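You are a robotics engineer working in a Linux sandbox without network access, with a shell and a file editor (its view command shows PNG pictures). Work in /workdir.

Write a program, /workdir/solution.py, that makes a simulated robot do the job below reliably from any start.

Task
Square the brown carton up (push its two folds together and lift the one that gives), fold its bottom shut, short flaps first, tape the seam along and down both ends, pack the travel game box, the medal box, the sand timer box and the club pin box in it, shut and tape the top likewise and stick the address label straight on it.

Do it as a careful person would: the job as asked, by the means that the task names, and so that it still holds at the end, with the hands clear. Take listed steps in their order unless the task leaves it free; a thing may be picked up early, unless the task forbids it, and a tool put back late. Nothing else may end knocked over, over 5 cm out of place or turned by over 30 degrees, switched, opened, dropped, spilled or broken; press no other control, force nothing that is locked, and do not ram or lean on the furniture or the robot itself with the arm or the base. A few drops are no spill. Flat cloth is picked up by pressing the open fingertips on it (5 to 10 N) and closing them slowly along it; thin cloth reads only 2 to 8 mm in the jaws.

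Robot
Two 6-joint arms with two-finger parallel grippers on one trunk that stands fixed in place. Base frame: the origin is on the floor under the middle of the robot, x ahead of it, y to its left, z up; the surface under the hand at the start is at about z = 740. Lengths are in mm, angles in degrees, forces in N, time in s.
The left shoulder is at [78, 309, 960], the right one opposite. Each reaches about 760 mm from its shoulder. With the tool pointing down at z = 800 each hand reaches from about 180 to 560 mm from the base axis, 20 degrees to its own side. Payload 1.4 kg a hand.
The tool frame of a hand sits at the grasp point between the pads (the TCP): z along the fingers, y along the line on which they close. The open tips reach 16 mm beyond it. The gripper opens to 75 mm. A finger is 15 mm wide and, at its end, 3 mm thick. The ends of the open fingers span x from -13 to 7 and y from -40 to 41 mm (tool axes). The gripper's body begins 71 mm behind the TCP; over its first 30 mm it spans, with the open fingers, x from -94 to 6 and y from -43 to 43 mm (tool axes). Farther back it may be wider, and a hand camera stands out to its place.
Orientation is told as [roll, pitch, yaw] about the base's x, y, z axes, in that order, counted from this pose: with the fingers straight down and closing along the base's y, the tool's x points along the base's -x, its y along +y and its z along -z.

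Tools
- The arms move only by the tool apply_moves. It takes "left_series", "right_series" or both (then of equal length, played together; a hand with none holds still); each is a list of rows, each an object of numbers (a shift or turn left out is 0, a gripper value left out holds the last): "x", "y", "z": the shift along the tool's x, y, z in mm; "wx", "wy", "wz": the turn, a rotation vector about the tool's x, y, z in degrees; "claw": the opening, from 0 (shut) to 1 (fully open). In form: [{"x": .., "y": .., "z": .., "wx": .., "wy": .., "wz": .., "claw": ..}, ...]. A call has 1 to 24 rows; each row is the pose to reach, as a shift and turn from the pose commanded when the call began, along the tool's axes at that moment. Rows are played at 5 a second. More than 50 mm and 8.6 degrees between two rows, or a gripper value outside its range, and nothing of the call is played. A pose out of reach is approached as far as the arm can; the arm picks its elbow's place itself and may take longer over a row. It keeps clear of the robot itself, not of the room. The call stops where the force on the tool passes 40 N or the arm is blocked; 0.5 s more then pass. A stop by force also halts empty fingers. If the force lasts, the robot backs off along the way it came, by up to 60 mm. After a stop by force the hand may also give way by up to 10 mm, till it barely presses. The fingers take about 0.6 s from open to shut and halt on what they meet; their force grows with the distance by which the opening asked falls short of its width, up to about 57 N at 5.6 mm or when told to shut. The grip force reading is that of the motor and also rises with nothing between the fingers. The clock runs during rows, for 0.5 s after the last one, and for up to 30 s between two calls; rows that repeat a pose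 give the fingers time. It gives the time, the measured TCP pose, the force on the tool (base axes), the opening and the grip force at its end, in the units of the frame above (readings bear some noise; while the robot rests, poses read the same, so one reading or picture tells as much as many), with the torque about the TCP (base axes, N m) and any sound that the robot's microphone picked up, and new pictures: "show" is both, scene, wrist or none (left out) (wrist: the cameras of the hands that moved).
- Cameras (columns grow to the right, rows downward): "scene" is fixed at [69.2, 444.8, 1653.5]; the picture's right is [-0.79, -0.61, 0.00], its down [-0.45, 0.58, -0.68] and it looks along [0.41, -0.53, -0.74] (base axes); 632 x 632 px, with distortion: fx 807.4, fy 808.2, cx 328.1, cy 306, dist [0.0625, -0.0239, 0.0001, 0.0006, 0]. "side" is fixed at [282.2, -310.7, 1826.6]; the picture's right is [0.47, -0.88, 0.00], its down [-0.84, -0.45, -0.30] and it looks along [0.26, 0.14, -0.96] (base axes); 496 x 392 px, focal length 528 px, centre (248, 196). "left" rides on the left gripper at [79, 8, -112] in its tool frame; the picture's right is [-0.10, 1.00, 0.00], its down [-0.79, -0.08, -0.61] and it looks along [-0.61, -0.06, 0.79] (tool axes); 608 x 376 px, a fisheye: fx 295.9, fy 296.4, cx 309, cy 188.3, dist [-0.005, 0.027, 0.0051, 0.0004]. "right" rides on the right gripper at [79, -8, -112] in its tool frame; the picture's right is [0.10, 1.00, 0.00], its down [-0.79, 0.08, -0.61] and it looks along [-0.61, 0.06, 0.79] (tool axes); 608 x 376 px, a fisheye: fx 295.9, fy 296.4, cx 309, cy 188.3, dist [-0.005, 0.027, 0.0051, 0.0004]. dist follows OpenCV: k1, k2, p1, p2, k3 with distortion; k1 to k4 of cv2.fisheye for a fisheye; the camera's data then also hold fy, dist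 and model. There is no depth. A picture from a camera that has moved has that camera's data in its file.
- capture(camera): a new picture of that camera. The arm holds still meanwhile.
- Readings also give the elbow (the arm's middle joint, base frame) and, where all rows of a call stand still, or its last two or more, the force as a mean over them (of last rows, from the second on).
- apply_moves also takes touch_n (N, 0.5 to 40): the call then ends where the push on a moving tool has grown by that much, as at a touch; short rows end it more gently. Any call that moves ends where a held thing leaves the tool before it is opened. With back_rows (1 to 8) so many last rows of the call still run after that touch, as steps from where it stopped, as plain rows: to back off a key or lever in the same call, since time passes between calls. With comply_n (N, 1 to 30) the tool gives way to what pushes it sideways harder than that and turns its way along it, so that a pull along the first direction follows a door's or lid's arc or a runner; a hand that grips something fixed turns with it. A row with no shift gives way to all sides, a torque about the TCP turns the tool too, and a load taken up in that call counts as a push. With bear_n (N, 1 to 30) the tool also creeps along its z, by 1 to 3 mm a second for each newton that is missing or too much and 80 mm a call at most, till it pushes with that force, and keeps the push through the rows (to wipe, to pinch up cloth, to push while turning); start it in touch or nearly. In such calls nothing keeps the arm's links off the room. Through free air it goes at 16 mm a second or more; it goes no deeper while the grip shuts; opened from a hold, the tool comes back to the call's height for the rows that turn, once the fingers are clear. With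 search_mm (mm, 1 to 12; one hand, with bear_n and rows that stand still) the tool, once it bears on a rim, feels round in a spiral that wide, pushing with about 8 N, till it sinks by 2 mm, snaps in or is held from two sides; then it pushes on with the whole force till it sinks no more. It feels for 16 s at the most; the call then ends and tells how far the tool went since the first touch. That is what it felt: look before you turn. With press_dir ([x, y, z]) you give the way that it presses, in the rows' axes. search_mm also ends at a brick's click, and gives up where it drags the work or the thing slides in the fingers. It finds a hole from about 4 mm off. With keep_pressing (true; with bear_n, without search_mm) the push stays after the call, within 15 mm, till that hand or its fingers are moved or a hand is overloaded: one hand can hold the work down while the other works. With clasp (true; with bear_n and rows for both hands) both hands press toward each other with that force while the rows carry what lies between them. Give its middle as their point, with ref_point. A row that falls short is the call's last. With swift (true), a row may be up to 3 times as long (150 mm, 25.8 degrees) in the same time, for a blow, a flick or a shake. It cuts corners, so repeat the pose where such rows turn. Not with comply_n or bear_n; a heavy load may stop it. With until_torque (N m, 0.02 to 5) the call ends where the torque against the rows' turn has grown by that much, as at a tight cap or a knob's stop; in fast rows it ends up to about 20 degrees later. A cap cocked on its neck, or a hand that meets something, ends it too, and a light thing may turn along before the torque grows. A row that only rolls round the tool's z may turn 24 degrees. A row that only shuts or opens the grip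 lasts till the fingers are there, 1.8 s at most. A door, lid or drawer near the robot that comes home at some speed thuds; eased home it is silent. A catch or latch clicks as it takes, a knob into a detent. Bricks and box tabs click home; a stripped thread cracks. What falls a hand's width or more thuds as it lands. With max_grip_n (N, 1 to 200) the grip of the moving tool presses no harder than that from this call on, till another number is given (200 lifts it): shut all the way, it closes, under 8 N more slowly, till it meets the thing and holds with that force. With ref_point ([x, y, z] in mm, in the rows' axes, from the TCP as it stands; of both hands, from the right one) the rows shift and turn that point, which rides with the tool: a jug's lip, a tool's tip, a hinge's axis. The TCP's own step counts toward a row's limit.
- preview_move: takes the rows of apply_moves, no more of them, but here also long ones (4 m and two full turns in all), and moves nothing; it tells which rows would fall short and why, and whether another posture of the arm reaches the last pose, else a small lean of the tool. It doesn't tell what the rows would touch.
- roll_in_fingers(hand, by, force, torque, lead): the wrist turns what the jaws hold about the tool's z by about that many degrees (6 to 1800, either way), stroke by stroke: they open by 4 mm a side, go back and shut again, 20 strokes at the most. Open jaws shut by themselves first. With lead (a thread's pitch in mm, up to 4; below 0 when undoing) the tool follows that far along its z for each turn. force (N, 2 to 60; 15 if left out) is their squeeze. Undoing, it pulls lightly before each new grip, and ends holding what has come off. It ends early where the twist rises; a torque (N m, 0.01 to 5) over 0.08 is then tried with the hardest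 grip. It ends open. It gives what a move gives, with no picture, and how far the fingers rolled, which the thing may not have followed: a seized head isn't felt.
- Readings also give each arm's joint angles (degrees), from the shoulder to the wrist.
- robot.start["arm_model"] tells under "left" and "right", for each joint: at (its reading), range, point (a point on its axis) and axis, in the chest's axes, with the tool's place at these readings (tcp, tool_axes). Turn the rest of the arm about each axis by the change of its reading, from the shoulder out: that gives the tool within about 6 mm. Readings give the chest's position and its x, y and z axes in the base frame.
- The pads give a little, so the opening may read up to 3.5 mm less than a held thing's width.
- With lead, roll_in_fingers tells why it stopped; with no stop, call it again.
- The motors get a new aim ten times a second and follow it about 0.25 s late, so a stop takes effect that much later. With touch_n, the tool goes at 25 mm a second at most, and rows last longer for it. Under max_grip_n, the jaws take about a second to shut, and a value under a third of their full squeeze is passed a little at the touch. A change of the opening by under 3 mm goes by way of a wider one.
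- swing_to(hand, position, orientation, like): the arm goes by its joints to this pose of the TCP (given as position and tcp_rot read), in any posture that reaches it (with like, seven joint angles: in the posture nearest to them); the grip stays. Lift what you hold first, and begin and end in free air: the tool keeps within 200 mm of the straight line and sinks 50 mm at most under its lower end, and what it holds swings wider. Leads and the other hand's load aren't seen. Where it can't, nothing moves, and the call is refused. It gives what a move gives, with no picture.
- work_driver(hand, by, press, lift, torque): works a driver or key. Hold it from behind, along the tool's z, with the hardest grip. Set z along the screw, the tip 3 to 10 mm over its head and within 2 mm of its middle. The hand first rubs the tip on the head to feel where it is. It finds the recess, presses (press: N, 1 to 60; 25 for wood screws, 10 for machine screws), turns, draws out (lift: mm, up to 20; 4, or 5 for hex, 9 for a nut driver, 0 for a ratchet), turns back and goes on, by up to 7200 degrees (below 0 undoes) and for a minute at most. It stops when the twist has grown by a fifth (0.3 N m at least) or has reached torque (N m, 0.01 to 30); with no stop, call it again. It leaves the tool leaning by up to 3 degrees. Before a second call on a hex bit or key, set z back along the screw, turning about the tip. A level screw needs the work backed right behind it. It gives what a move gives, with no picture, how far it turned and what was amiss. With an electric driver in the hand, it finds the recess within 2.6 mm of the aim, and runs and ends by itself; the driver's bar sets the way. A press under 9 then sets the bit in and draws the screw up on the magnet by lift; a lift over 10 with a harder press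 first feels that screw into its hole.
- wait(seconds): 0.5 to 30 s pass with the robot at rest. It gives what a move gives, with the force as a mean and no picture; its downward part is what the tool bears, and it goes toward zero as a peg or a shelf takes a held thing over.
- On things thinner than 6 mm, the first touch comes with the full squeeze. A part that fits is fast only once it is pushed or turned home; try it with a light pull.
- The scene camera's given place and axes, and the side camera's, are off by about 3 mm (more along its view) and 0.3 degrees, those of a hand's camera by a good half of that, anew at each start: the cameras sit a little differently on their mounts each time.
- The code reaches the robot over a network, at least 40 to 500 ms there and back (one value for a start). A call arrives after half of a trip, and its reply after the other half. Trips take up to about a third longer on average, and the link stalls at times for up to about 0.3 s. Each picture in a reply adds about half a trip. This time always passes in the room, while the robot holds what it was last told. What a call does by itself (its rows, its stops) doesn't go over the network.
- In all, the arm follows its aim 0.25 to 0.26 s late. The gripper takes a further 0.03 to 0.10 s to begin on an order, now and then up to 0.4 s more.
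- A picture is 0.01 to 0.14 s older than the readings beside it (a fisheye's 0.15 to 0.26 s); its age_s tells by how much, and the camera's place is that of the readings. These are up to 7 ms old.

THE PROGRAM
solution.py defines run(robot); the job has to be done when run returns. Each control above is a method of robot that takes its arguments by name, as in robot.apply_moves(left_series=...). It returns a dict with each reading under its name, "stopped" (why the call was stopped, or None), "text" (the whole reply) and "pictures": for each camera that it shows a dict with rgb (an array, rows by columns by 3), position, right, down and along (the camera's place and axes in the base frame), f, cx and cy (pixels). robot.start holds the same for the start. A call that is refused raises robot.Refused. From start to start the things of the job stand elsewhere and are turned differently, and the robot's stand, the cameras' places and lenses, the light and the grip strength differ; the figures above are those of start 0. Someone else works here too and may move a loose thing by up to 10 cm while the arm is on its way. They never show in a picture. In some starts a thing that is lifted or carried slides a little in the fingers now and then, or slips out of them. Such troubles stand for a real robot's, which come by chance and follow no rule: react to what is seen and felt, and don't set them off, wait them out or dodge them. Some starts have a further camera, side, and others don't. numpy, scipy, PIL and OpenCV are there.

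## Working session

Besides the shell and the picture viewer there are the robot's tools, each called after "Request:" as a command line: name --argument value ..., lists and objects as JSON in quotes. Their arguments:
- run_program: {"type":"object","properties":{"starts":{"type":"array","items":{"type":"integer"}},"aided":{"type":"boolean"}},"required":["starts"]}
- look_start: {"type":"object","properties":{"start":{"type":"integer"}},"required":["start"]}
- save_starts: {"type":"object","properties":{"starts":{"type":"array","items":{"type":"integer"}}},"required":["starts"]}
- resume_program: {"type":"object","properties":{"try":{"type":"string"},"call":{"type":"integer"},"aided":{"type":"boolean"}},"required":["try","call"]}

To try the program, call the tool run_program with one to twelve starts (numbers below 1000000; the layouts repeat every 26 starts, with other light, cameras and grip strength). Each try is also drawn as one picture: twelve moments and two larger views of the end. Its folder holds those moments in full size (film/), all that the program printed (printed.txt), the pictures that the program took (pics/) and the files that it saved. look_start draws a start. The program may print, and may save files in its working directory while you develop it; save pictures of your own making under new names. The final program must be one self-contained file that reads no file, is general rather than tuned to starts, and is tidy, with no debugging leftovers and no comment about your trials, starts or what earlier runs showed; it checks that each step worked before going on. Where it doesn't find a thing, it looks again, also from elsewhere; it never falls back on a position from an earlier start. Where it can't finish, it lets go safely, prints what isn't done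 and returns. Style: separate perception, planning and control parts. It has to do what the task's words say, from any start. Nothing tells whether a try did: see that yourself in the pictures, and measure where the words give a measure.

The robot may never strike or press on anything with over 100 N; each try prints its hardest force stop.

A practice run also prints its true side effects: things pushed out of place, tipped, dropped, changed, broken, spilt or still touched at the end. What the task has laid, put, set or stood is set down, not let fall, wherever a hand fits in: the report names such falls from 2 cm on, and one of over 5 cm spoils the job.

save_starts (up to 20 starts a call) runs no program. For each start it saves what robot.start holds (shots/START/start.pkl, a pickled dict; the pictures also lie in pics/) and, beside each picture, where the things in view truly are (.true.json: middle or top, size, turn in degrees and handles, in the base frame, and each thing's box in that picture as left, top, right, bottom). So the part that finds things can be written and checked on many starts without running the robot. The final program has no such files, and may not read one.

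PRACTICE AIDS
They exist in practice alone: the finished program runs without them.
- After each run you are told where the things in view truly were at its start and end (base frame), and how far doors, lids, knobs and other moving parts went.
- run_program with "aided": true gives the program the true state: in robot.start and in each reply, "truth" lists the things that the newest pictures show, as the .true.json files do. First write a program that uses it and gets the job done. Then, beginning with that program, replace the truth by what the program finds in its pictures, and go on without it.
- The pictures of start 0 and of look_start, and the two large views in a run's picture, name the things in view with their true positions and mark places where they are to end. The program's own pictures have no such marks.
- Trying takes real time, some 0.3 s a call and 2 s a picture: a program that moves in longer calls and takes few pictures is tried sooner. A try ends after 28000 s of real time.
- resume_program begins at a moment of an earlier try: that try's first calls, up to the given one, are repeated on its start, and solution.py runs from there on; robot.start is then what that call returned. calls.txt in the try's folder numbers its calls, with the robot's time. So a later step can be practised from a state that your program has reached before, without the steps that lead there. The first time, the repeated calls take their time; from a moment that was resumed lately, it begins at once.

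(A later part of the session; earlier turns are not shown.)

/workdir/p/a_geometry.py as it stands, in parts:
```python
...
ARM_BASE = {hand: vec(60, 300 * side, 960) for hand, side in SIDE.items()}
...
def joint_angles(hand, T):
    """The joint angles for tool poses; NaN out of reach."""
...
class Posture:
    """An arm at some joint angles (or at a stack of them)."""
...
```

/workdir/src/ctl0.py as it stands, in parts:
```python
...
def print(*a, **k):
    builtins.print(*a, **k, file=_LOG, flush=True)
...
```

```bash
cd /workdir; cat p/x_job.py p/m_control.py p/z_dev.py
```

```text
# =============================================================================
# THE JOB: looking, picking and placing
# =============================================================================
# Joint angles from which the hands' cameras see the table from many sides. The first of each is its rest.
SURVEY = {
    "left": np.array([[8, -31, 126, 65, 80, -25], [-24, -39, 147, 69, 35, 62], [34, 51, 57, 43, 50, 74],
                      [42, -2, 134, 10, 113, -39], [45, -36, 145, 41, 103, 64]], float),
    "right": np.array([[7, -28, 125, 59, 88, 19], [-4, -22, 131, 42, 55, -25], [-1, -26, 130, 54, 57, 47],
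                       [-1, 33, 79, 55, 108, -1], [80, -16, 141, 54, 142, -83]], float)}
UNSEEN = [TRUNK, Box(pose([0, 0, TABLE]), vec(2000, 2000, 100)), Box(pose([1150, 0, TABLE]), vec(500, 2000, 300))]
ANY_SKEW, ANY_FLAP = range(10, 131, 8), range(-20, 101, 5)
Held = namedtuple("Held", "name grasp width")


def flaps(walls, values=ANY_FLAP):
    return {(wall, UPPER): values for wall in walls}


class Workplace:
    """Keeps track of the things on the table and in the hands."""

    def __init__(self, robot):
        self.calibration = Calibration()
        self.arms = Arms(robot, self.calibration)
        self.table = Table(0.0, None, UNSEEN)
        self.things, self.packed, self.held = {}, {}, {}
        self.doubts = {}                                        # for a thing: other states that it may be in
        self.lost = set()                                       # things that are to be searched for
        self.homes = {}                                         # things as they lay when they were first taken

    @property
    def carton(self):
        return self.things[CARTON]

    def screens(self, *without):
        """The boxes of what stands on the table."""
        without += tuple(held.name for held in self.held.values() if held.name != LABEL)
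        return [box for name, thing in self.things.items() if name not in without for box in thing.obstacles()]

    def boxes(self, *without):
        return [TRUNK, TABLE_TOP] + self.table.walls + self.screens(*without)

    def look_around(self, offset):
        """Views of the table from many sides, with the arms' joints off their usual angles by this much."""
        def visit(hand, q):
            self.arms.travel(hand, Aim(Posture(hand, q).tool), UNSEEN, opening=0)

        for hand in HANDS:
            visit(hand, SURVEY[hand][0] + offset)
        views = self.arms.look("scene", "side", *HANDS)
        for hand in HANDS:
            for q in SURVEY[hand][1:]:
                visit(hand, q + offset)
                views += self.arms.look(hand)
            visit(hand, SURVEY[hand][0])
        return views

    def survey(self):
        """Learn the arms' and cameras' errors, and find everything."""
        for offset in (0, 8, -8):
            views = self.look_around(offset * vec(1, 0, 0, 0, 1, 3))
            things = {CARTON: calibrate(views)}
            for names in ((GUN, LABEL), Item.SIZES) if things[CARTON] else ():
                screens = [box for thing in things.values() if thing for box in thing.obstacles()] * (GUN in things)
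                things.update({name: find(name, views, screens) for name in names})
            #D for name, thing in things.items(): log(name, thing and (thing.centre, round(thing.yaw, 1)))
            if all(things.values()):
                break
        else:
            raise Trouble("not to be seen: " + ", ".join(name for name, thing in things.items() if not thing))
        self.things = dict(zip(things, learn_from(list(things.values()), [thing.spread() for thing in things.values()], views)))
        self.table = find_table(views, self.screens())
        #D log("edge", self.table.edge, "walls", [int(w.T[0, 3] - 155) for w in self.table.walls], self.calibration.of("left")[:12], self.calibration.of("right")[:12])

    def watch(self, target, hands=HANDS, aside=30.0, span=330.0):
        """Take those of the hands that are empty to where their cameras see a place."""
        for hand in (hand for hand in hands if hand not in self.held):
            way = mix(level(heading(target - ARM_BASE[hand]) - SIDE[hand] * aside), -Z, 50)
            aim = viewpoint(hand, target, way, span, self.arms.joints(hand), self.boxes(), self.arms.balls(OTHER[hand]))
            self.place_hands({hand: aim}, {hand: FULL_OPENING})

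    def withdraw(self, hand):
        """Take a hand back to its own side."""
        self.arms.travel(hand, Aim(Posture(hand, PARKED).tool), self.boxes())

    def observe(self, name, loose=None, cameras=("scene", *HANDS)):
        """Find a thing anew, and tell how far it is from where it was expected."""
        known, views, screens = self.things[name], self.arms.look(*cameras), self.screens(name)
        found = locate([known, *self.doubts.get(name, [])], views, screens, loose)
        #D log("   truth", truth_of(name))
        if found is None:
            self.lost.add(name)
            raise Trouble(f"the {name} is not where it was")
        self.lost.discard(name)
        if not any(self.arms.aim[hand].force.any() for hand in HANDS):
            found, = learn_from([found], [found.spread(loose or ())], views, screens)
            #D log(f"   learnt {found.centre} {found.yaw:.1f} {support(found, views, screens)[0]:.2f}", [round(found.angles[k]) for k in loose or ()])
        self.things[name], self.doubts[name] = found, []
        return distance(found.T, known.T) + 2 * abs(wrap(found.yaw - known.yaw))

    def search(self, name, loose=None):
        """Look for a thing from several sides: for the carton near where it was, for others all over the table."""
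        floors = [TABLE, TABLE + 2 * BOARD, *[item.centre[2] + item.rise for item in self.packed.values()]]
        cameras, views = ("scene", "side", *HANDS), []
        for aside, span in ((30, 360), (-5, 420), (60, 420)):
            for hand in HANDS:
                with contextlib.suppress(Trouble):
                    self.watch(self.things[name].centre, [hand], aside, span)
            with contextlib.suppress(Trouble):
                if name == CARTON:
                    return self.observe(name, loose, cameras)
                views += self.arms.look(*cameras)
                found = find(name, views, self.screens(name), floors)
                #D log("   search", found and (found.centre, found.yaw, found.rest[2, :3], getattr(found, "size", "")), truth_of(name))
                if found:
                    self.things[name] = found
                    return self.lost.discard(name)
        raise Trouble(f"the {name} is not to be seen")

    def back_off(self):
        """Stop pressing, and draw each hand back the way that leaves it the most room."""
        arms = self.arms
        arms.let_up()
        for hand in HANDS:
            T = arms.tool(hand)
            ways = unit(np.array([mix(-T[:3, 2], Z, share) for share in vec(0, 30, 60, 90)]))
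            goals = shifted(T, 35 * ways)
            q = joint_angles(hand, goals)
            goals, q = goals[joint_margin(q) > 1], q[joint_margin(q) > 1]
            if len(q):
                room = room_of(hand, q, arms.shape(hand), self.boxes(), arms.balls(OTHER[hand]))
                with contextlib.suppress(Stopped):
                    arms.move({hand: Aim(goals[room.argmax()])}, step=12, rest=1)

    def place_hands(self, aims, openings):
        """Take hands to their aims, each when the other is out of its way."""
        def blocked(hand):
            arm = whole_arm(hand, joint_angles(hand, aims[hand].T), self.arms.shape(hand, openings[hand]))
            return room_to_balls(arm, self.arms.balls(OTHER[hand])) < (15 if len(aims) > 1 else 50)

        def make_way(hand):
            if not self.arms.aim[OTHER[hand]].force.any():
                self.withdraw(OTHER[hand])

        order = sorted(aims, key=blocked)
        if blocked(order[0]):
            make_way(order[0])
        try:
            for hand in order:
                self.arms.travel(hand, aims[hand], self.boxes(), openings[hand])
        except NoWay:
            make_way(hand)
            for hand in sorted(aims, key=lambda other: other != hand):
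                self.arms.travel(hand, aims[hand], self.boxes(), openings[hand])

    def approach(self, name, aims, openings, loose=None, cameras=None):
        """Take hands to their aims near a thing, and make sure that it is still there."""
        self.place_hands(aims, openings)
        if self.observe(name, loose, ("scene", *(cameras or aims))) > 25:
            raise Trouble(f"the {name} has moved")

    def pick(self, name, hand, grasp, width, seize=None):
        arms, seize = self.arms, grasp if seize is None else seize
        turned_by = angle_between(grasp, seize)
        opening = min(FULL_OPENING, width + 26 + turned_by / 2)
        self.approach(name, {hand: Aim(shifted(self.things[name].T @ seize, 50 * Z))}, {hand: opening})
        self.homes.setdefault(name, self.things[name])
        aim = Aim(self.things[name].T @ seize)
        arms.settle({hand: aim.off(36 * Z)})
        arms.move({hand: aim}, step=12, rest=1)
        #D log("   pick miss", arms.miss(hand))
        if arms.miss(hand)[2] < -7:
            raise Trouble(f"the fingers do not get round the {name}")
        arms.grip(hand, 0, 200 if name == GUN else 30)
        #D log("   width", arms.opening(hand), width)
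        if not -6 < arms.opening(hand) - width < 4 + turned_by / 2:
            arms.grip(hand, opening)
            raise Trouble(f"the {name} is not between the fingers")
        self.hold(hand, Held(name, grasp, width))
        arms.move({hand: aim.off(50 * Z)}, step=15)

    def hold(self, hand, held):
        thing, into_tool = self.things[held.name], inv(held.grasp)
        self.held[hand] = held
        self.arms.load[hand] = Load(placed(into_tool, body(thing)), thing.WEIGHT, apply(into_tool, thing.MASS_CENTRE))

    def check_held(self, hand):
        if self.arms.opening(hand) < self.held[hand].width - 8:
            name, grasp, _ = self.held.pop(hand)
            thing, way = self.things[name], (self.arms.tool(hand) @ inv(grasp))[:3, 3] - self.things[name].centre
            self.things[name], self.arms.load[hand] = thing.changed(T=shifted(thing.T, way * [1, 1, 0])), Load()
            self.lost.add(name)
            raise Trouble(f"the {name} has slipped out")

    def check_grasp(self, hand):
        """See how the held thing sits in the fingers now."""
        self.check_held(hand)
        arms, held = self.arms, self.held[hand]
        thing = self.things[held.name].changed(T=arms.tool(hand) @ inv(held.grasp))
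        thing = locate_held(thing, arms.tool(hand), arms.look(hand, bare=True))
        #D log("   truth", truth_of(held.name), "seen", thing and (thing.centre, inv(held.grasp) @ inv(thing.T) @ arms.tool(hand) @ vec(0, 0, 0, 1), rotation_vector(inv(held.grasp) @ inv(thing.T) @ arms.tool(hand))))
        self.hold(hand, held._replace(grasp=inv(thing.T) @ arms.tool(hand)))

    def put(self, hand, path, spare=20.0, into=None):
        """Take the held thing down a path of poses, let it go, and go back the same way. The path may lead into a thing."""
        arms, name = self.arms, self.held[hand].name
        above = {hand: Aim(path[0] @ self.held[hand].grasp)}
        if into:
            path = inv(self.things[into].T) @ path
            self.approach(into, above, {hand: None}, cameras=HANDS)
            path = self.things[into].T @ path
        else:
            self.place_hands(above, {hand: None})
        self.check_grasp(hand)
        aims = [Aim(T @ self.held[hand].grasp) for T in path]
        arms.settle({hand: aims[0]})
        for aim in aims[1:-1]:
            arms.servo({hand: aim}, step=15)
        arms.move({hand: aims[-1].pressing(-(2.5 + arms.load[hand].weight) * Z)}, step=10, rest=1)
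        self.check_held(hand)
        #D log("   put miss", arms.miss(hand))
        self.things[name] = self.things[name].changed(T=path[-1])
        arms.load[hand] = Load()
        arms.move({hand: aims[-1]})
        arms.grip(hand, min(FULL_OPENING, self.held.pop(hand).width + spare))
        arms.move({hand: aims[-2::-1]}, step=15)

    def carry(self, name, transfer, **options):
        self.pick(name, transfer.hand, transfer.grasp, transfer.width, transfer.seize)
        self.put(transfer.hand, transfer.path, **options)

    def shift(self, name, transfer):
        self.carry(name, transfer)
        try:
            self.observe(name, cameras=("scene", transfer.hand))
        except Trouble:
            self.search(name)

    def put_back(self, hand):
        """Put the held thing down where it was taken."""
        T = self.things[self.held[hand].name].T
        self.put(hand, np.array([shifted(T, 45 * Z), T]))

    def clear(self, zones):
        """Take the items out of some zones."""
        for name in [*Item.SIZES] * 3:
            item = self.things.get(name)
            if item and room_to_boxes(placed(item.T, body(item)), zones) < 0:
                self.shift(name, parking(item, self.table, self.boxes(name), zones))


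# =============================================================================
# CONTROL
# =============================================================================
STIFFNESS = np.radians(vec(80, 80, 80, 10, 10, 10) * 1000)      # N mm for each degree that a joint gives
FRICTION_LAG = vec(0.11, 0.36, 0.26, 0.28, 0.2, 0.18)           # degrees by which a joint stays behind
NOTHING = np.zeros((0, 4))

Load = namedtuple("Load", "balls weight centre", defaults=[NOTHING, 0.0, np.zeros(3)])     # in the tool frame


class Stopped(Trouble):
    """The robot ended a move early."""


class Arms:
    """Moves the soft arms. Aims are true poses; commands allow for joint errors, friction, load and wanted force."""

    def __init__(self, robot, calibration):
        self.robot, self.calibration = robot, calibration
        self.reading, self.cameras = robot.start, list(robot.start["pictures"])
        self.sounds = ""
        self.load = {hand: Load() for hand in HANDS}
        self.command, self.aim, self.lead, self.bias = {}, {}, {}, {}
        self.adrift = set()                                     # hands whose commanded pose is only roughly known
        for hand in HANDS:
            self.restart(hand)

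    def measured(self, hand):
        roll_pitch_yaw = Rotation.from_euler("xyz", self.reading[hand + "_tcp_rot"], degrees=True)
        return pose(self.reading[hand + "_position"], roll_pitch_yaw.as_matrix() @ FINGERS_DOWN)

    def restart(self, hand):
        """Take the measured pose as the commanded one, as the robot does after a stop."""
        self.command[hand], self.aim[hand] = self.measured(hand), Aim(self.tool(hand))
        self.lead[hand], self.bias[hand] = np.zeros(6), np.zeros(3)

    def anchor(self, hand):
        """With the hand at rest in free air, tell its commanded pose from its readings, if that is in doubt."""
< truncated lines 290-293 >
...f.lead[hand]).tool
            self.aim[hand], self.bias[hand] = Aim(self.tool(hand)), np.zeros(3)

    def let_up(self):
        """Stop pressing: aim both hands at where they are."""
        for hand in HANDS:
            self.aim[hand], self.bias[hand] = Aim(self.tool(hand)), np.zeros(3)
        self.play({hand: [self.aim[hand]] * 2 for hand in HANDS})

    def readings(self, hand):
        return np.delete(self.reading[hand + "_joint angles"], 2)

    def joints(self, hand):
        return self.readings(hand) + self.calibration.joints(hand, self.readings(hand))

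    def tool(self, hand):
        return Posture(hand, self.joints(hand)).tool

    def opening(self, hand):
        return max(0.0, self.reading[hand + "_width"])

    def shape(self, hand, opening=None):
        return np.vstack([hand_balls(hand, self.opening(hand) if opening is None else opening), self.load[hand].balls])

    def balls(self, hand):
        return whole_arm(hand, self.joints(hand), self.shape(hand))

    def point(self, hand):
        """Where the working point of a hand is."""
        return apply(self.tool(hand), self.aim[hand].point)

    def miss(self, hand):
        """From the working point to where it should be."""
        return apply(self.aim[hand].T, self.aim[hand].point) - self.point(hand)

    def push(self, hand):
        """The force that a hand puts on the world at its working point, from how far its joints have given."""
        posture, load = Posture(hand, self.joints(hand)), self.load[hand]
        torque = (joint_angles(hand, self.command[hand]) - self.lead[hand] - self.readings(hand)) * STIFFNESS
        torque = np.nan_to_num(torque) - posture.levers(load.centre)[:, 2] * load.weight
        trust = 1 / (FRICTION_LAG * STIFFNESS)
        return np.linalg.lstsq(posture.levers(self.aim[hand].point) * trust[:, None], torque * trust, rcond=None)[0]

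    def commands(self, hand, aims):
        """The poses to command for a series of aims."""
        load = self.load[hand]
        q = joint_angles(hand, np.array([shifted(aim.T, self.bias[hand]) for aim in aims]))
        if np.any(joint_margin(q) < -4):
            raise Trouble(f"a pose is out of the {hand} arm's reach")
        before = joint_angles(hand, self.aim[hand].T)
        result = []
        for aim, angles in zip(aims, q):
            posture = Posture(hand, angles)
            torque = posture.levers(aim.point) @ aim.force + posture.levers(load.centre)[:, 2] * load.weight
            moved = np.nan_to_num(joint_angles(hand, aim.T) - before)
            self.lead[hand] = np.clip(self.lead[hand] + 0.7 * moved, -FRICTION_LAG, FRICTION_LAG)
            before = before + moved
            result.append(angles - self.calibration.joints(hand, angles) + torque / STIFFNESS + self.lead[hand])
        return list(Posture(hand, np.clip(result, JOINT_LOW + 1, JOINT_HIGH - 1)).tool)

    def play(self, paths, openings=None, **options):
        """Play one series of aims for each hand, together, one aim a row."""
        count = max(len(path) for path in paths.values())
        wanted = {hand: [self.command[hand]] + self.commands(hand, path + path[-1:] * (count - len(path)))
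                  for hand, path in paths.items()}
        rows = {hand: [] for hand in paths}
        for i in range(count):
            parts = max(math.ceil(max(distance(*w[i:i + 2]) / 49, angle_between(*w[i:i + 2]) / 8.4, 1)) for w in wanted.values())
            for hand, w in wanted.items():
                rows[hand] += [blend(w[i], w[i + 1], (k + 1) / parts) for k in range(parts)]
        for first in range(0, len(next(iter(rows.values()))), 24):
            self.send({hand: series[first:first + 24] for hand, series in rows.items()}, openings or {}, options)
        self.aim.update({hand: path[-1] for hand, path in paths.items()})

    def send(self, poses, openings, options):
        arguments = {}
        for hand, series in poses.items():
            steps = inv(self.command[hand]) @ np.array(series)
            claw = {"claw": float(np.clip(openings[hand] / FULL_OPENING, 0, 1))} if hand in openings else {}
            arguments[hand + "_series"] = [dict(zip(("x", "y", "z", "wx", "wy", "wz"), row), **claw)
                                           for row in np.hstack([steps[:, :3, 3], rotation_vector(steps)]).tolist()]
        try:
            self.take(self.robot.apply_moves(**arguments, **options))
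        except self.robot.Refused as refusal:
            raise Trouble(f"a move was refused: {refusal}") from refusal
        self.command.update({hand: series[-1] for hand, series in poses.items()})
        stopped, text = self.reading["stopped"], self.reading["text"]
        if stopped or "out of reach" in text:
            hands = [hand for hand in HANDS if stopped or f"{hand} hand out of reach" in text] or poses
            self.adrift.update(hands)
            shortfalls = re.findall(r"short by ([\d.]+) mm and ([\d.]+) degrees", text)
            if stopped or any(float(mm) + 3 * float(degrees) > 25 for mm, degrees in shortfalls):
                for hand in hands:
                    self.restart(hand)
                raise Stopped(stopped or "a row was out of reach")

    def take(self, reply):
        self.reading = reply
        self.sounds += " ".join(line for line in reply["text"].splitlines() if "heard" in line)

    def move(self, goals, step=40.0, spin=7.5, rest=0, openings=None, **options):
        """Move hands in straight lines through their aims, by at most step mm and spin degrees a row."""
        goals = {hand: aims if isinstance(aims, list) else [aims] for hand, aims in goals.items()}
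        paths = {hand: [self.aim[hand]] for hand in goals}
        for k in range(max(len(aims) for aims in goals.values())):
            legs = {hand: (paths[hand][-1], aims[min(k, len(aims) - 1)]) for hand, aims in goals.items()}
            count = max(math.ceil(max(distance(a.T, b.T) / step, angle_between(a.T, b.T) / spin,
                                      norm(a.force - b.force) * 3 / step, 1)) for a, b in legs.values())
            for hand, (a, b) in legs.items():
                paths[hand] += [a.toward(b, (i + 1) / count) for i in range(count)]
        rows = {hand: path[1:] + path[-1:] * rest for hand, path in paths.items()}
        for tries_left in range(3, -1, -1):
            try:
                return self.play(rows, openings, **options)
            except Stopped as stop:                             # a flap that gets away from the fingers is no loss
                if "held thing" not in str(stop) or any(self.load[hand].weight for hand in HANDS) or not tries_left:
                    raise
                rows = {hand: path[-1:] * 2 for hand, path in paths.items()}

    def servo(self, goals, step=8.0, gain=0.7, firm=True, **options):
        """Move, then add part of each hand's miss to its later commands; unless firm, not along its force."""
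        self.move(goals, step, **options)
        misses = {hand: self.miss(hand) for hand in goals}
        for hand, miss in misses.items():
            along = 0 * X if firm else unit(self.aim[hand].force)
            self.bias[hand] = np.clip(self.bias[hand] + gain * (miss - along * (miss @ along)), -25, 25)
        return misses

    def settle(self, goals, step=20.0, within=1.5, **options):
        """Move in free air until the hands are truly at their aims."""
        for _ in range(4):
            if max(norm(miss) for miss in self.servo(goals, step, **options).values()) < within:
                return
            goals = {hand: self.aim[hand] for hand in goals}

    def travel(self, hand, aim, boxes, opening=None):
        """Take a hand to an aim by any free way. The fingers go to the opening at the start."""
        self.anchor(hand)
        goal = joint_angles(hand, aim.T)
        if joint_margin(goal) < 0:
            raise Trouble(f"a place is out of the {hand} arm's reach")
        shape = self.shape(hand) if opening is None else np.vstack([self.shape(hand), hand_balls(hand, opening)])
        corners = route(hand, self.joints(hand), goal, shape, boxes, self.balls(OTHER[hand]))
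        path = []
        for a, b in zip(corners, corners[1:]):
            T = Posture(hand, np.linspace(a, b, 21)).tool
            count = math.ceil(20 * max((distance(T[:-1], T[1:]) / 44).max(), (angle_between(T[:-1], T[1:]) / 7.6).max(), 0.05))
            path += [Aim(T, point=aim.point) for T in Posture(hand, np.linspace(a, b, count + 1)[1:]).tool]
        self.bias[hand] = np.zeros(3)
        self.play({hand: path + path[-1:]}, None if opening is None else {hand: opening})
        if hand in self.adrift:
            self.anchor(hand)
            self.adrift.remove(hand)
            self.move({hand: path[-1]}, rest=1)

    def feel(self, hands, height):
        """Learn from hands whose working points rest on a surface at this height."""
        for hand in hands:
            self.calibration.touched(hand, self.readings(hand), self.aim[hand].point, height)

    def grip(self, hand, opening, force=200):
        self.play({hand: [self.aim[hand]] * 3}, {hand: opening}, max_grip_n=force)

    def wait(self, seconds):
        for part in np.diff(np.append(np.arange(0, seconds, 30), seconds)):
            self.take(self.robot.wait(seconds=float(part)))

    def look(self, *cameras, bare=False):
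        """New views from those of the cameras that are there; unless bare, what the hands hold is masked."""
        joints = {hand: self.readings(hand) for hand in HANDS}
        shapes = {hand: (self.opening(hand), NOTHING if bare else self.load[hand].balls) for hand in HANDS}
        return [View(camera, self.robot.capture(camera=camera)["pictures"][camera], joints, shapes, self.calibration)
                for camera in cameras if camera in self.cameras]




# ---- DEV ----
import sys, builtins, pickle, glob, os, time, traceback
np.set_printoptions(precision=1, suppress=True, linewidth=200)
_LOG = open("log.txt", "a")
def log(*a): builtins.print(f"[{Spy.n}]", *a, file=_LOG, flush=True)
class Spy:
    troubles = 0; wall = {}; began = time.time(); n = 0; truth = {}; fresh = []; now = 0
    def __init__(self, robot): self.robot, self.start, self.Refused = robot, robot.start, robot.Refused
    def __getattr__(self, name):
        def call(**k):
            t0 = time.time(); r = getattr(self.robot, name)(**k); w = Spy.wall.setdefault(name, [0, 0]); w[0] += 1; w[1] = round(w[1] + time.time() - t0, 1); Spy.n += 1; Spy.now = r.get("time", Spy.now)
            for t in r.get("truth") or []: Spy.truth[t["name"]] = t; Spy.fresh.append(t["name"])
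            extra = [l for l in r["text"].split("\n") if l and not l.startswith(("stops so", "time", "left_", "right_", "chest", "left joints", "right joints", "taken"))]
            if extra and name != "capture": log("TEXT", extra)
            return r
        return call
_look = Arms.look
def truth_of(name):
    T = Spy.truth; f = lambda t: f"{t['centre']} {t.get('yaw')}"
    if name == "carton":
        walls = [T[k]["centre"] for k in ("brown carton", "brown carton back wall") if k in T]
        now = {"".join(w[0] if w != "back" else "k" for w in k.split()[2:]): round(t["now"]) for k, t in T.items() if "now" in t and "carton" in k}
        return f"{np.mean(walls, 0) if len(walls) == 2 else walls} {T.get('brown carton', {}).get('yaw')} " + " ".join(f"{k}{v}" for k, v in sorted(now.items()))
    return [f(t) for k, t in T.items() if k == name]
def _spy_look(self, *cameras, **k):
    Spy.truth = {}
    n = Spy.n; views = _look(self, *cameras, **k)
    with open("views.pkl", "ab") as f:
        for i, v in enumerate(views):
            pickle.dump(dict(n=n + i + 1, first=n + 1, camera=v.camera, joints=v.joints, shapes=v.shapes, errors=(self.calibration.errors.copy(), self.calibration.firmness.astype(np.float32)), truth=dict(Spy.truth)), f)
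    return views
Arms.look = _spy_look
_travel = Arms.travel
def _spy_travel(self, hand, *a, **k):
    _travel(self, hand, *a, **k)
    if VERBOSE > 1 or norm(self.miss(hand)) > 7: log("travel", hand, "miss", self.miss(hand), f"{angle_between(self.aim[hand].T, self.tool(hand)):.1f}")
Arms.travel = _spy_travel
def _pack(o):
    if isinstance(o, (Thing, Calibration)): return ("@obj", type(o).__name__, _pack(o.__dict__))
    if isinstance(o, tuple) and hasattr(o, "_fields"): return ("@nt", type(o).__name__, _pack(list(o)))
    if isinstance(o, dict): return {k: _pack(v) for k, v in o.items() if k != "pictures"}
    if isinstance(o, (list, tuple)): return type(o)(_pack(v) for v in o)
    return o
def _unpack(o):
    if isinstance(o, tuple) and o and isinstance(o[0], str) and o[0] == "@obj":
        t = object.__new__(globals()[o[1]]); t.__dict__.update(_unpack(o[2])); return t
    if isinstance(o, tuple) and o and isinstance(o[0], str) and o[0] == "@nt": return globals()[o[1]](*_unpack(o[2]))
    if isinstance(o, dict): return {k: _unpack(v) for k, v in o.items()}
    if isinstance(o, (list, tuple)): return type(o)(_unpack(v) for v in o)
    return o
def run(robot):
    spy = Spy(robot); job = Job(spy); first = 0; saved = {}
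    if robot.start["time"] > 1:
        key = (round(robot.start["time"], 1), *np.round(robot.start["left_joint angles"]))
        best = None
        for f in sorted(glob.glob("/workdir/runs/*/steps.pkl"))[::-1]:
            try: saved = pickle.load(open(f, "rb"))
            except Exception: continue
            for n, v in saved.items():
                r = v[2].get("reading", {}) if len(v) == 3 else {}
                if "time" in r:
                    d = abs(r["time"] - robot.start["time"]) * 0.02 + sum(np.abs(np.subtract(r[h + "_joint angles"], robot.start[h + "_joint angles"])).max() for h in HANDS)
                    if best is None or d < best[0]: best = d, f, n, saved
            if best and best[0] < 0.01: break
        d, f, n, saved = best; log("resumed", f, n, round(d, 2))
        saved = {k: v for k, v in saved.items() if k <= n}
        first, state, arms = _unpack(saved[n]); Spy.n = n; Spy.now = robot.start["time"]
        job.__dict__.update(state); job.arms.__dict__.update(arms); job.arms.calibration = job.calibration
    for i, (name, step) in list(enumerate(job.steps()))[first:first + STEPS if STEPS else STOP]:
        t0 = time.process_time(); log("==", i, name, f"t={Spy.now:.0f}")
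        try: job.attempt(step) if hasattr(job, "attempt") else step()
        except Exception:
            log("FAILED", " > ".join(f"{f.name}:{f.lineno}" for f in traceback.extract_tb(sys.exc_info()[2])[1:]), repr(sys.exc_info()[1])); builtins.print("FAILED", name); return
        saved[Spy.n] = _pack((i + 1, {k: v for k, v in job.__dict__.items() if k != "arms"}, {k: v for k, v in job.arms.__dict__.items() if k not in ("robot", "calibration")}))
        pickle.dump(saved, open("steps.pkl", "wb")); log(f"   done, cpu {time.process_time() - t0:.0f} wall {time.time() - Spy.began:.0f}", Spy.wall)
    builtins.print("all done", Spy.n, Spy.now)
```

```bash
cd /workdir; cat p/d_planning.py; sed -n 95,297p p/a_geometry.py
```

```text
# =============================================================================
# PLANNING: ways through free air
# =============================================================================
class Aim(namedtuple("Aim", "T force point", defaults=[np.zeros(3), TIP])):
    """A true pose of the tool, and the force that it is to put on the world at a point of its own."""

    def toward(self, other, share):
        """Part of the way to another aim, with the point on a straight line."""
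        force, point = (a + share * (b - a) for a, b in zip(self[1:], other[1:]))
        at_point = pose(point)
        return Aim(blend(self.T @ at_point, other.T @ at_point, share) @ inv(at_point), force, point)

    def pressing(self, force):
        return self._replace(force=np.asarray(force, float))

    def off(self, shift):
        """This aim shifted, with no force."""
        return Aim(shifted(self.T, shift), point=self.point)


class NoWay(Trouble):
    """Something stands between an arm and its goal."""


JOINT_WEIGHT = vec(7, 7, 5, 4, 3, 1.7)                          # about the mm that a degree of each joint moves


def route(hand, start, goal, shape, boxes, other_arm, wanted=22.0):
    """Joint angles from start to goal whose straight connections keep clear of the boxes and the other arm."""
    def room(q):
        return room_of(hand, q, shape, boxes, other_arm)

    def length(step):
        return norm(step * JOINT_WEIGHT)

    ends = np.array([start, goal])
    room_at_ends = room(ends)

    def free(a, b):
        q = np.linspace(a, b, int(length(b - a) / 20) + 2)
        needed = np.minimum(wanted, (room_at_ends - 1 + 0.1 * length(q[:, None] - ends)).min(1))
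        return all(np.all(room(q[k::4]) >= needed[k::4]) for k in range(min(4, len(q))))

    def straightened(path):
        path = [q for a, b in zip(path, path[1:]) for q in np.linspace(a, b, 3, endpoint=False)] + [goal]
        short, k = [start], 0
        while k < len(path) - 1:
            k = next((j for j in range(len(path) - 1, k + 1, -1) if free(path[k], path[j])), k + 1)
            short.append(path[k])
        return short

    if free(start, goal):
        return [start, goal]
    random = np.random.default_rng(0)
    trees = [[start]], [[goal]]
    for i in range(2000):
        mine, theirs = trees[i % 2], trees[1 - i % 2]
        q = mine[random.integers(len(mine))][-1] + random.normal(size=6) * random.choice([12, 30, 60, 110]) / JOINT_WEIGHT
        if joint_margin(q) < 3:
            continue
        stem, other = (min(tree, key=lambda branch: length(branch[-1] - q)) for tree in (mine, theirs))
        if free(stem[-1], q):
            mine.append(stem + [q])
            if free(q, other[-1]):
                return straightened(straightened((stem + [q] + other[::-1])[::1 if i % 2 == 0 else -1]))
    raise NoWay(f"the {hand} arm finds no free way")



def on_table(x, y, z, yaw):
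    return pose([x, y, z], rotation(yaw * Z))


def inv(T):
    return pose(-T[:3, :3].T @ T[:3, 3], T[:3, :3].T)


def apply(T, points):
    """Points carried by a pose; a stack of poses gives a stack of point sets."""
    points = np.asarray(points, float)
    moved = np.atleast_2d(points) @ np.swapaxes(T[..., :3, :3], -1, -2) + T[..., None, :3, 3]
    return moved[..., 0, :] if points.ndim == 1 else moved


def shifted(T, shift):
    return pose(T[..., :3, 3] + shift, T[..., :3, :3])


def blend(A, B, share):
    R = A[:3, :3] @ rotation(share * rotation_vector(A[:3, :3].T @ B[:3, :3]))
    return pose((1 - share) * A[:3, 3] + share * B[:3, 3], R)


def distance(A, B):
    return norm(A[..., :3, 3] - B[..., :3, 3])


def grid(*ranges):
    """All combinations of the given values, one array for each range."""
    return [a.ravel().astype(float) for a in np.meshgrid(*ranges, indexing="ij")]


Box = namedtuple("Box", "T half round", defaults=[False])       # a round box is a cylinder about its z


def rod(a, b, radius, step):
    """Balls (x, y, z, radius) along a line."""
    count = math.ceil(norm(np.subtract(b, a)) / step) + 1
    return np.column_stack([np.linspace(a, b, count), np.full(count, radius)])


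def placed(T, balls):
    centres = apply(T, balls[:, :3])
    return np.concatenate([centres, np.broadcast_to(balls[:, 3:], centres.shape[:-1] + (1,))], -1)


def room_to_boxes(balls, boxes, far=80.0):
    """For each set of balls, its least distance to the boxes, up to far."""
    room = np.full(balls.shape[:-2], far)
    centres, radii = balls[..., :3].astype(np.float32), balls[..., 3].astype(np.float32)
    flat = centres.reshape(-1, 3)
    low, high = flat.min(0) - far - radii.max(), flat.max(0) + far + radii.max()
    for T, half, _ in boxes:
        extent = np.abs(T[:3, :3]) @ half
        if np.any(T[:3, 3] - extent > high) or np.any(T[:3, 3] + extent < low):
            continue
        R = T[:3, :3].astype(np.float32)
        a, b, c = np.abs(R.T @ flat.T - np.float32(T[:3, 3] @ R)[:, None]) - np.float32(half)[:, None]
        outside = np.sqrt(np.maximum(a, 0) ** 2 + np.maximum(b, 0) ** 2 + np.maximum(c, 0) ** 2)
        signed = outside + np.minimum(np.maximum(np.maximum(a, b), c), 0)
        room = np.minimum(room, (signed.reshape(radii.shape) - radii).min(-1))
    return room


def room_to_balls(balls, others, far=80.0):
    """For each set of balls, its least distance to some other balls, up to far."""
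    flat = balls.reshape(-1, 4)
    reach = far + flat[:, 3].max() + others[:, 3:]
    near = others[np.all((others[:, :3] > flat[:, :3].min(0) - reach) & (others[:, :3] < flat[:, :3].max(0) + reach), 1)]
    if not len(near):
        return np.full(balls.shape[:-2], far)
    gaps = np.concatenate([(cdist(part[:, :3], near[:, :3]) - near[:, 3]).min(1) - part[:, 3]
                           for part in np.array_split(flat, len(flat) // 2000 + 1)])
    return np.minimum(far, gaps.reshape(balls.shape[:-1]).min(-1))


# =============================================================================
# MODELS: the robot
# =============================================================================
HANDS = ("left", "right")
OTHER = {"left": "right", "right": "left"}
SIDE = {"left": 1.0, "right": -1.0}
ARM_BASE = {hand: vec(60, 300 * side, 960) for hand, side in SIDE.items()}
SHOULDER_OUT, UPPER_ARM, WRIST_LINK, CROOK = 20.0, 264.0, 74.0, 60.0
FOREARM, FOREARM_BEND = math.hypot(245, CROOK), math.degrees(math.atan2(CROOK, 245))
WRIST_IN_TOOL = vec(-44, 0, -166.3)
JOINT_LOW, JOINT_HIGH = vec(-148, -88, 18, -88, 2, -118), vec(173, 118, 175, 88, 178, 118)
FULL_OPENING = 75.0
TIP = vec(-1.5, 0, 17)                                          # the end of the shut fingers
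TABLE = 740.0
TRUNK = Box(pose([0, 0, 858]), vec(140, 410, 46))
TABLE_TOP = Box(pose([0, 0, TABLE - 200]), vec(2000, 2000, 200))


def joint_angles(hand, T):
    """The joint angles for tool poses; NaN out of reach."""
    R, z = T[..., :3, :3], T[..., :3, 2]
    wrist = T[..., :3, 3] + R @ WRIST_IN_TOOL - ARM_BASE[hand]
    azimuth = np.degrees(np.arctan2(wrist[..., 1], wrist[..., 0]))
    out = level(azimuth)
    aside = np.degrees(np.arcsin(np.clip((z * level(azimuth + 90)).sum(-1), -1, 1)))
    pitch = np.degrees(np.arctan2(z[..., 2], (z * out).sum(-1)))
    ahead = norm(wrist[..., :2]) - SHOULDER_OUT - WRIST_LINK * cos(pitch)
    above = wrist[..., 2] - WRIST_LINK * sin(pitch)
    cosine = (ahead ** 2 + above ** 2 - UPPER_ARM ** 2 - FOREARM ** 2) / (2 * UPPER_ARM * FOREARM)
    bend = np.degrees(np.arccos(np.where(np.abs(cosine) <= 1, cosine, np.nan)))
    upper = np.degrees(np.arctan2(above, ahead) + np.arctan2(FOREARM * sin(bend), UPPER_ARM + FOREARM * cosine))
    unrolled = mix(out, Z, pitch - 90)
    roll = np.degrees(np.arctan2((R[..., 0] * np.cross(z, unrolled)).sum(-1), (R[..., 0] * unrolled).sum(-1)))
    side = SIDE[hand]
    return np.stack([-side * azimuth, 90 - upper, bend + FOREARM_BEND, wrap(upper - bend - FOREARM_BEND - pitch),
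                     90 + side * aside, -side * roll], -1)


def joint_margin(q):
    """Degrees left to the nearest joint limit; negative out of reach."""
    return np.nan_to_num(np.minimum(q - JOINT_LOW, JOINT_HIGH - q).min(-1), nan=-90.0)


class Posture:
    """An arm at some joint angles (or at a stack of them)."""

    def __init__(self, hand, q):
        self.side = SIDE[hand]
        out, self.normal = level(-self.side * q[..., 0]), level(90 - self.side * q[..., 0])
        upper = 90 - q[..., 1]
        fore = upper - q[..., 2]
        pitch = fore - q[..., 3]
        self.base = ARM_BASE[hand] + 0 * out
        self.shoulder = self.base + SHOULDER_OUT * out
        self.elbow = self.shoulder + UPPER_ARM * mix(out, Z, upper)
        self.crook = self.elbow + CROOK * mix(out, Z, fore + 90)
        self.hinge = self.elbow + FOREARM * mix(out, Z, fore + FOREARM_BEND)
        self.link, self.over = mix(out, Z, pitch), mix(out, Z, pitch + 90)
        self.wrist = self.hinge + WRIST_LINK * self.link
        z = mix(self.link, self.normal, self.side * (q[..., 4] - 90))
        R = axes(z, x=mix(-self.over, np.cross(self.over, z), -self.side * q[..., 5]))
        self.tool = pose(self.wrist - R @ WRIST_IN_TOOL, R)

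    def joint_lines(self):
        """A point on each joint's axis, and that axis."""
        points = [self.base, self.shoulder, self.elbow, self.hinge, self.wrist, self.wrist]
        lines = [-self.side * Z + 0 * self.base, self.normal, self.normal, self.normal, self.side * self.over,
                 -self.side * self.tool[..., :3, 2]]
        return np.stack(points, -2), np.stack(lines, -2)

    def levers(self, point):
        """How far a point of the tool moves for each radian of each joint."""
        points, lines = self.joint_lines()
        return np.cross(lines, apply(self.tool, point)[..., None, :] - points)

    def balls(self):
        rods = [(0.75 * self.shoulder + 0.25 * self.elbow, self.elbow, 42, 5), (self.crook, self.hinge, 38, 8),
                (self.wrist + 40 * self.over, self.wrist + 75 * self.over, 34, 2),
                (self.hinge, self.hinge + 50 * self.over + 40 * self.link, 36, 3)]
        return np.stack([np.concatenate([a + (b - a) * share, np.full_like(a[..., :1], radius)], -1)
                         for a, b, radius, count in rods for share in np.linspace(0, 1, count)], -2)


# A finger that closes toward -y, in slices: z, least x, greatest x, thickness.
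FINGER_SLICES = [(17, -7, 4, 3), (8, -14, 4.5, 5.5), (0, -20, 5, 8), (-12, -31, 5.5, 11.5), (-25, -42, 6, 15),
                 (-35, -56, 7, 18), (-45, -70, 7.5, 21), (-54, -94, 8, 24)]
FINGER = np.vstack([rod((x0, y, z), (x1, y, z), 0, 21) for z, x0, x1, thick in FINGER_SLICES for y in (0, thick)])
RAIL = rod((-86, 0, -68), (0, 0, -68), 8, 22)
PALM = np.vstack([rod((x, -33, -76), (x, 33, -76), 12, 22) for x in (-83, -56, -30, -3)]
                 + [rod((-44, 0, -112), (-44, 0, -185), 30, 25), rod((-10, 0, -120), (65, 0, -120), 7, 15)])
MIRROR = vec(1, -1, 1, 1)


def finger_points(opening):
    finger = FINGER + [0, opening / 2, 0, 0]
    return finger, finger * MIRROR


def palm_balls(hand, opening):
    rail = RAIL + [0, max(35.0, opening / 2 + 16), 0, 0]
    return np.vstack([rail, rail * MIRROR, PALM, [[85, 8 * SIDE[hand], -117, 17]]])


def hand_balls(hand, opening):
    """The hand's shape in its tool frame."""
    return np.vstack([*finger_points(opening), palm_balls(hand, opening)])


def whole_arm(hand, q, shape):
    """The balls of an arm with this shape at its end."""
    posture = Posture(hand, q)
    return np.concatenate([placed(posture.tool, shape), posture.balls()], -2)


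def room_of(hand, q, shape, boxes, other_arm=()):
    """For each row of joint angles, the least distance of the arm from boxes, from itself and from the other arm."""
    balls = whole_arm(hand, q, shape)
    end, upper_arm = balls[:, :len(shape)][:, shape[:, 3] > 0], balls[:, len(shape):len(shape) + 5]
    gaps = norm(end[:, :, None, :3] - upper_arm[:, None, :, :3]) - end[:, :, None, 3] - upper_arm[:, None, :, 3]
    room = np.minimum(gaps.min((1, 2)) - 6, room_to_balls(end, rod(ARM_BASE[hand] - 60 * Z, ARM_BASE[hand] + 20 * Z, 66, 20)))
    if len(other_arm):
        room = np.minimum(room, room_to_balls(balls, other_arm) - 8)
    return np.minimum(room, room_to_boxes(balls, boxes))
```

```bash
cd /workdir; cat > dry_patch.py <<'E'
_r=route
def route(hand,start,goal,*a,**k):
    c=_r(hand,start,goal,*a,**k)
    for a,b in zip(c,c[1:]):
        q=np.linspace(a,b,21); p=Posture(hand,q); q2=joint_angles(hand,p.tool)
        if not np.abs(q2-q).max()<1: print('BAD',hand,np.round(c)); print(np.round(q2-q)); print(np.round(p.wrist-ARM_BASE[hand]))
    return c
E
OMP_NUM_THREADS=1 timeout 300 python3 dry.py '[7]' | cut -c1-200
```

```text
BAD right [[ 90.  -3.  99.  45. 156.  -6.]
 [101. -64. 104.  45. 137. -19.]
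 [-43.  30.  42.  68.  40. -10.]
 [-46.  52.  78.  49.  60.  93.]]
[[   0.    0.   -0.    0.   -0.    0.]
 [   0.   -0.   -0.    0.   -0.    0.]
 [   0.    0.   -0.    0.   -0.    0.]
 [   0.   -0.    0.   -0.   -0.    0.]
 [   0.    0.   -0.    0.   -0.    0.]
 [   0.   -0.   -0.    0.   -0.    0.]
 [   0.    0.   -0.    0.   -0.    0.]
 [   0.    0.   -0.   -0.   -0.    0.]
 [   0.    0.   -0.    0.   -0.    0.]
 [   0.   -0.    0.   -0.   -0.    0.]
 [   0.   -0.    0.    0.   -0.    0.]
 [   0.   -0.    0.   -0.   -0.    0.]
 [   0.   -0.    0.    0.   -0.    0.]
 [   0.   -0.   -0.    0.   -0.    0.]
 [   0.    0.   -0.    0.   -0.    0.]
 [   0.    0.   -0.    0.   -0.    0.]
 [   0.    0.   -0.   -0.   -0.    0.]
 [  -0.   -0.   -0.    0.   -0.    0.]
 [  -0.   -0.    0.   -0.   -0.    0.]
 [-180.   26.    3. -206.  -96.  180.]
 [-180.   31.    4. -207.  -95.  180.]]
[[ -1. 304. 240.]
 [ -3. 290. 253.]
 [ -6. 277. 266.]
 [ -8. 262. 278.]
 [ -9. 247. 289.]
 [-11. 232. 299.]
 [-12. 216. 308.]
 [-13. 199. 317.]
 [-14. 183. 324.]
 [-14. 166. 331.]
 [-14. 148. 337.]
 [-13. 131. 342.]
 [-13. 113. 346.]
 [-12.  96. 350.]
 [-10.  78. 352.]
 [ -8.  60. 353.]
 [ -6.  42. 354.]
 [ -4.  24. 354.]
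 [ -1.   7. 352.]
 [  2. -10. 350.]
 [  5. -27. 347.]]
BAD right [[ 90.  -3.  99.  45. 156.  -6.]
 [101. -64. 104.  45. 137. -19.]
 [-43.  30.  42.  68.  40. -10.]
 [-46.  52.  78.  49.  60.  93.]]
[[-180.   31.    4. -207.  -95.  180.]
 [-180.   25.    3. -206.  -85.  180.]
 [  -0.    0.   -0.    0.   -0.    0.]
 [  -0.   -0.   -0.    0.   -0.    0.]
 [   0.    0.   -0.    0.   -0.    0.]
 [   0.   -0.    0.   -0.   -0.    0.]
 [   0.   -0.    0.   -0.   -0.    0.]
 [  -0.    0.   -0.    0.   -0.    0.]
 [   0.   -0.    0.    0.   -0.    0.]
 [  -0.    0.   -0.    0.   -0.    0.]
 [  -0.    0.   -0.    0.    0.    0.]
 [   0.   -0.    0.   -0.    0.    0.]
 [   0.   -0.    0.    0.    0.    0.]
 [  -0.    0.   -0.    0.    0.    0.]
 [  -0.    0.   -0.    0.    0.    0.]
 [   0.    0.   -0.    0.    0.    0.]
 [  -0.    0.   -0.    0.    0.    0.]
 [  -0.    0.   -0.    0.    0.    0.]
 [   0.    0.   -0.    0.    0.    0.]
 [   0.    0.   -0.    0.    0.    0.]
 [   0.    0.   -0.    0.    0.    0.]]
[[   5.  -27.  347.]
 [   1.  -11.  359.]
 [   0.    6.  371.]
 [   5.   25.  381.]
 [  14.   43.  389.]
 [  28.   60.  397.]
 [  47.   74.  403.]
 [  70.   85.  407.]
 [  97.   91.  410.]
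 [ 127.   92.  411.]
 [ 159.   87.  411.]
 [ 191.   76.  408.]
 [ 222.   57.  404.]
 [ 252.   32.  398.]
 [ 278.    1.  391.]
 [ 300.  -37.  381.]
 [ 316.  -80.  370.]
 [ 324. -127.  357.]
 [ 325. -177.  343.]
 [ 318. -229.  326.]
 [ 302. -280.  309.]]
 7 (405,-220, -50)(405,-175, -95) trL meL taR taR FAIL [put the tape gun down] Trouble("a pose is out of the right arm's reach") put_gun_down>put_back>put>place_hands>travel>play>play>commands:90 | 22
```

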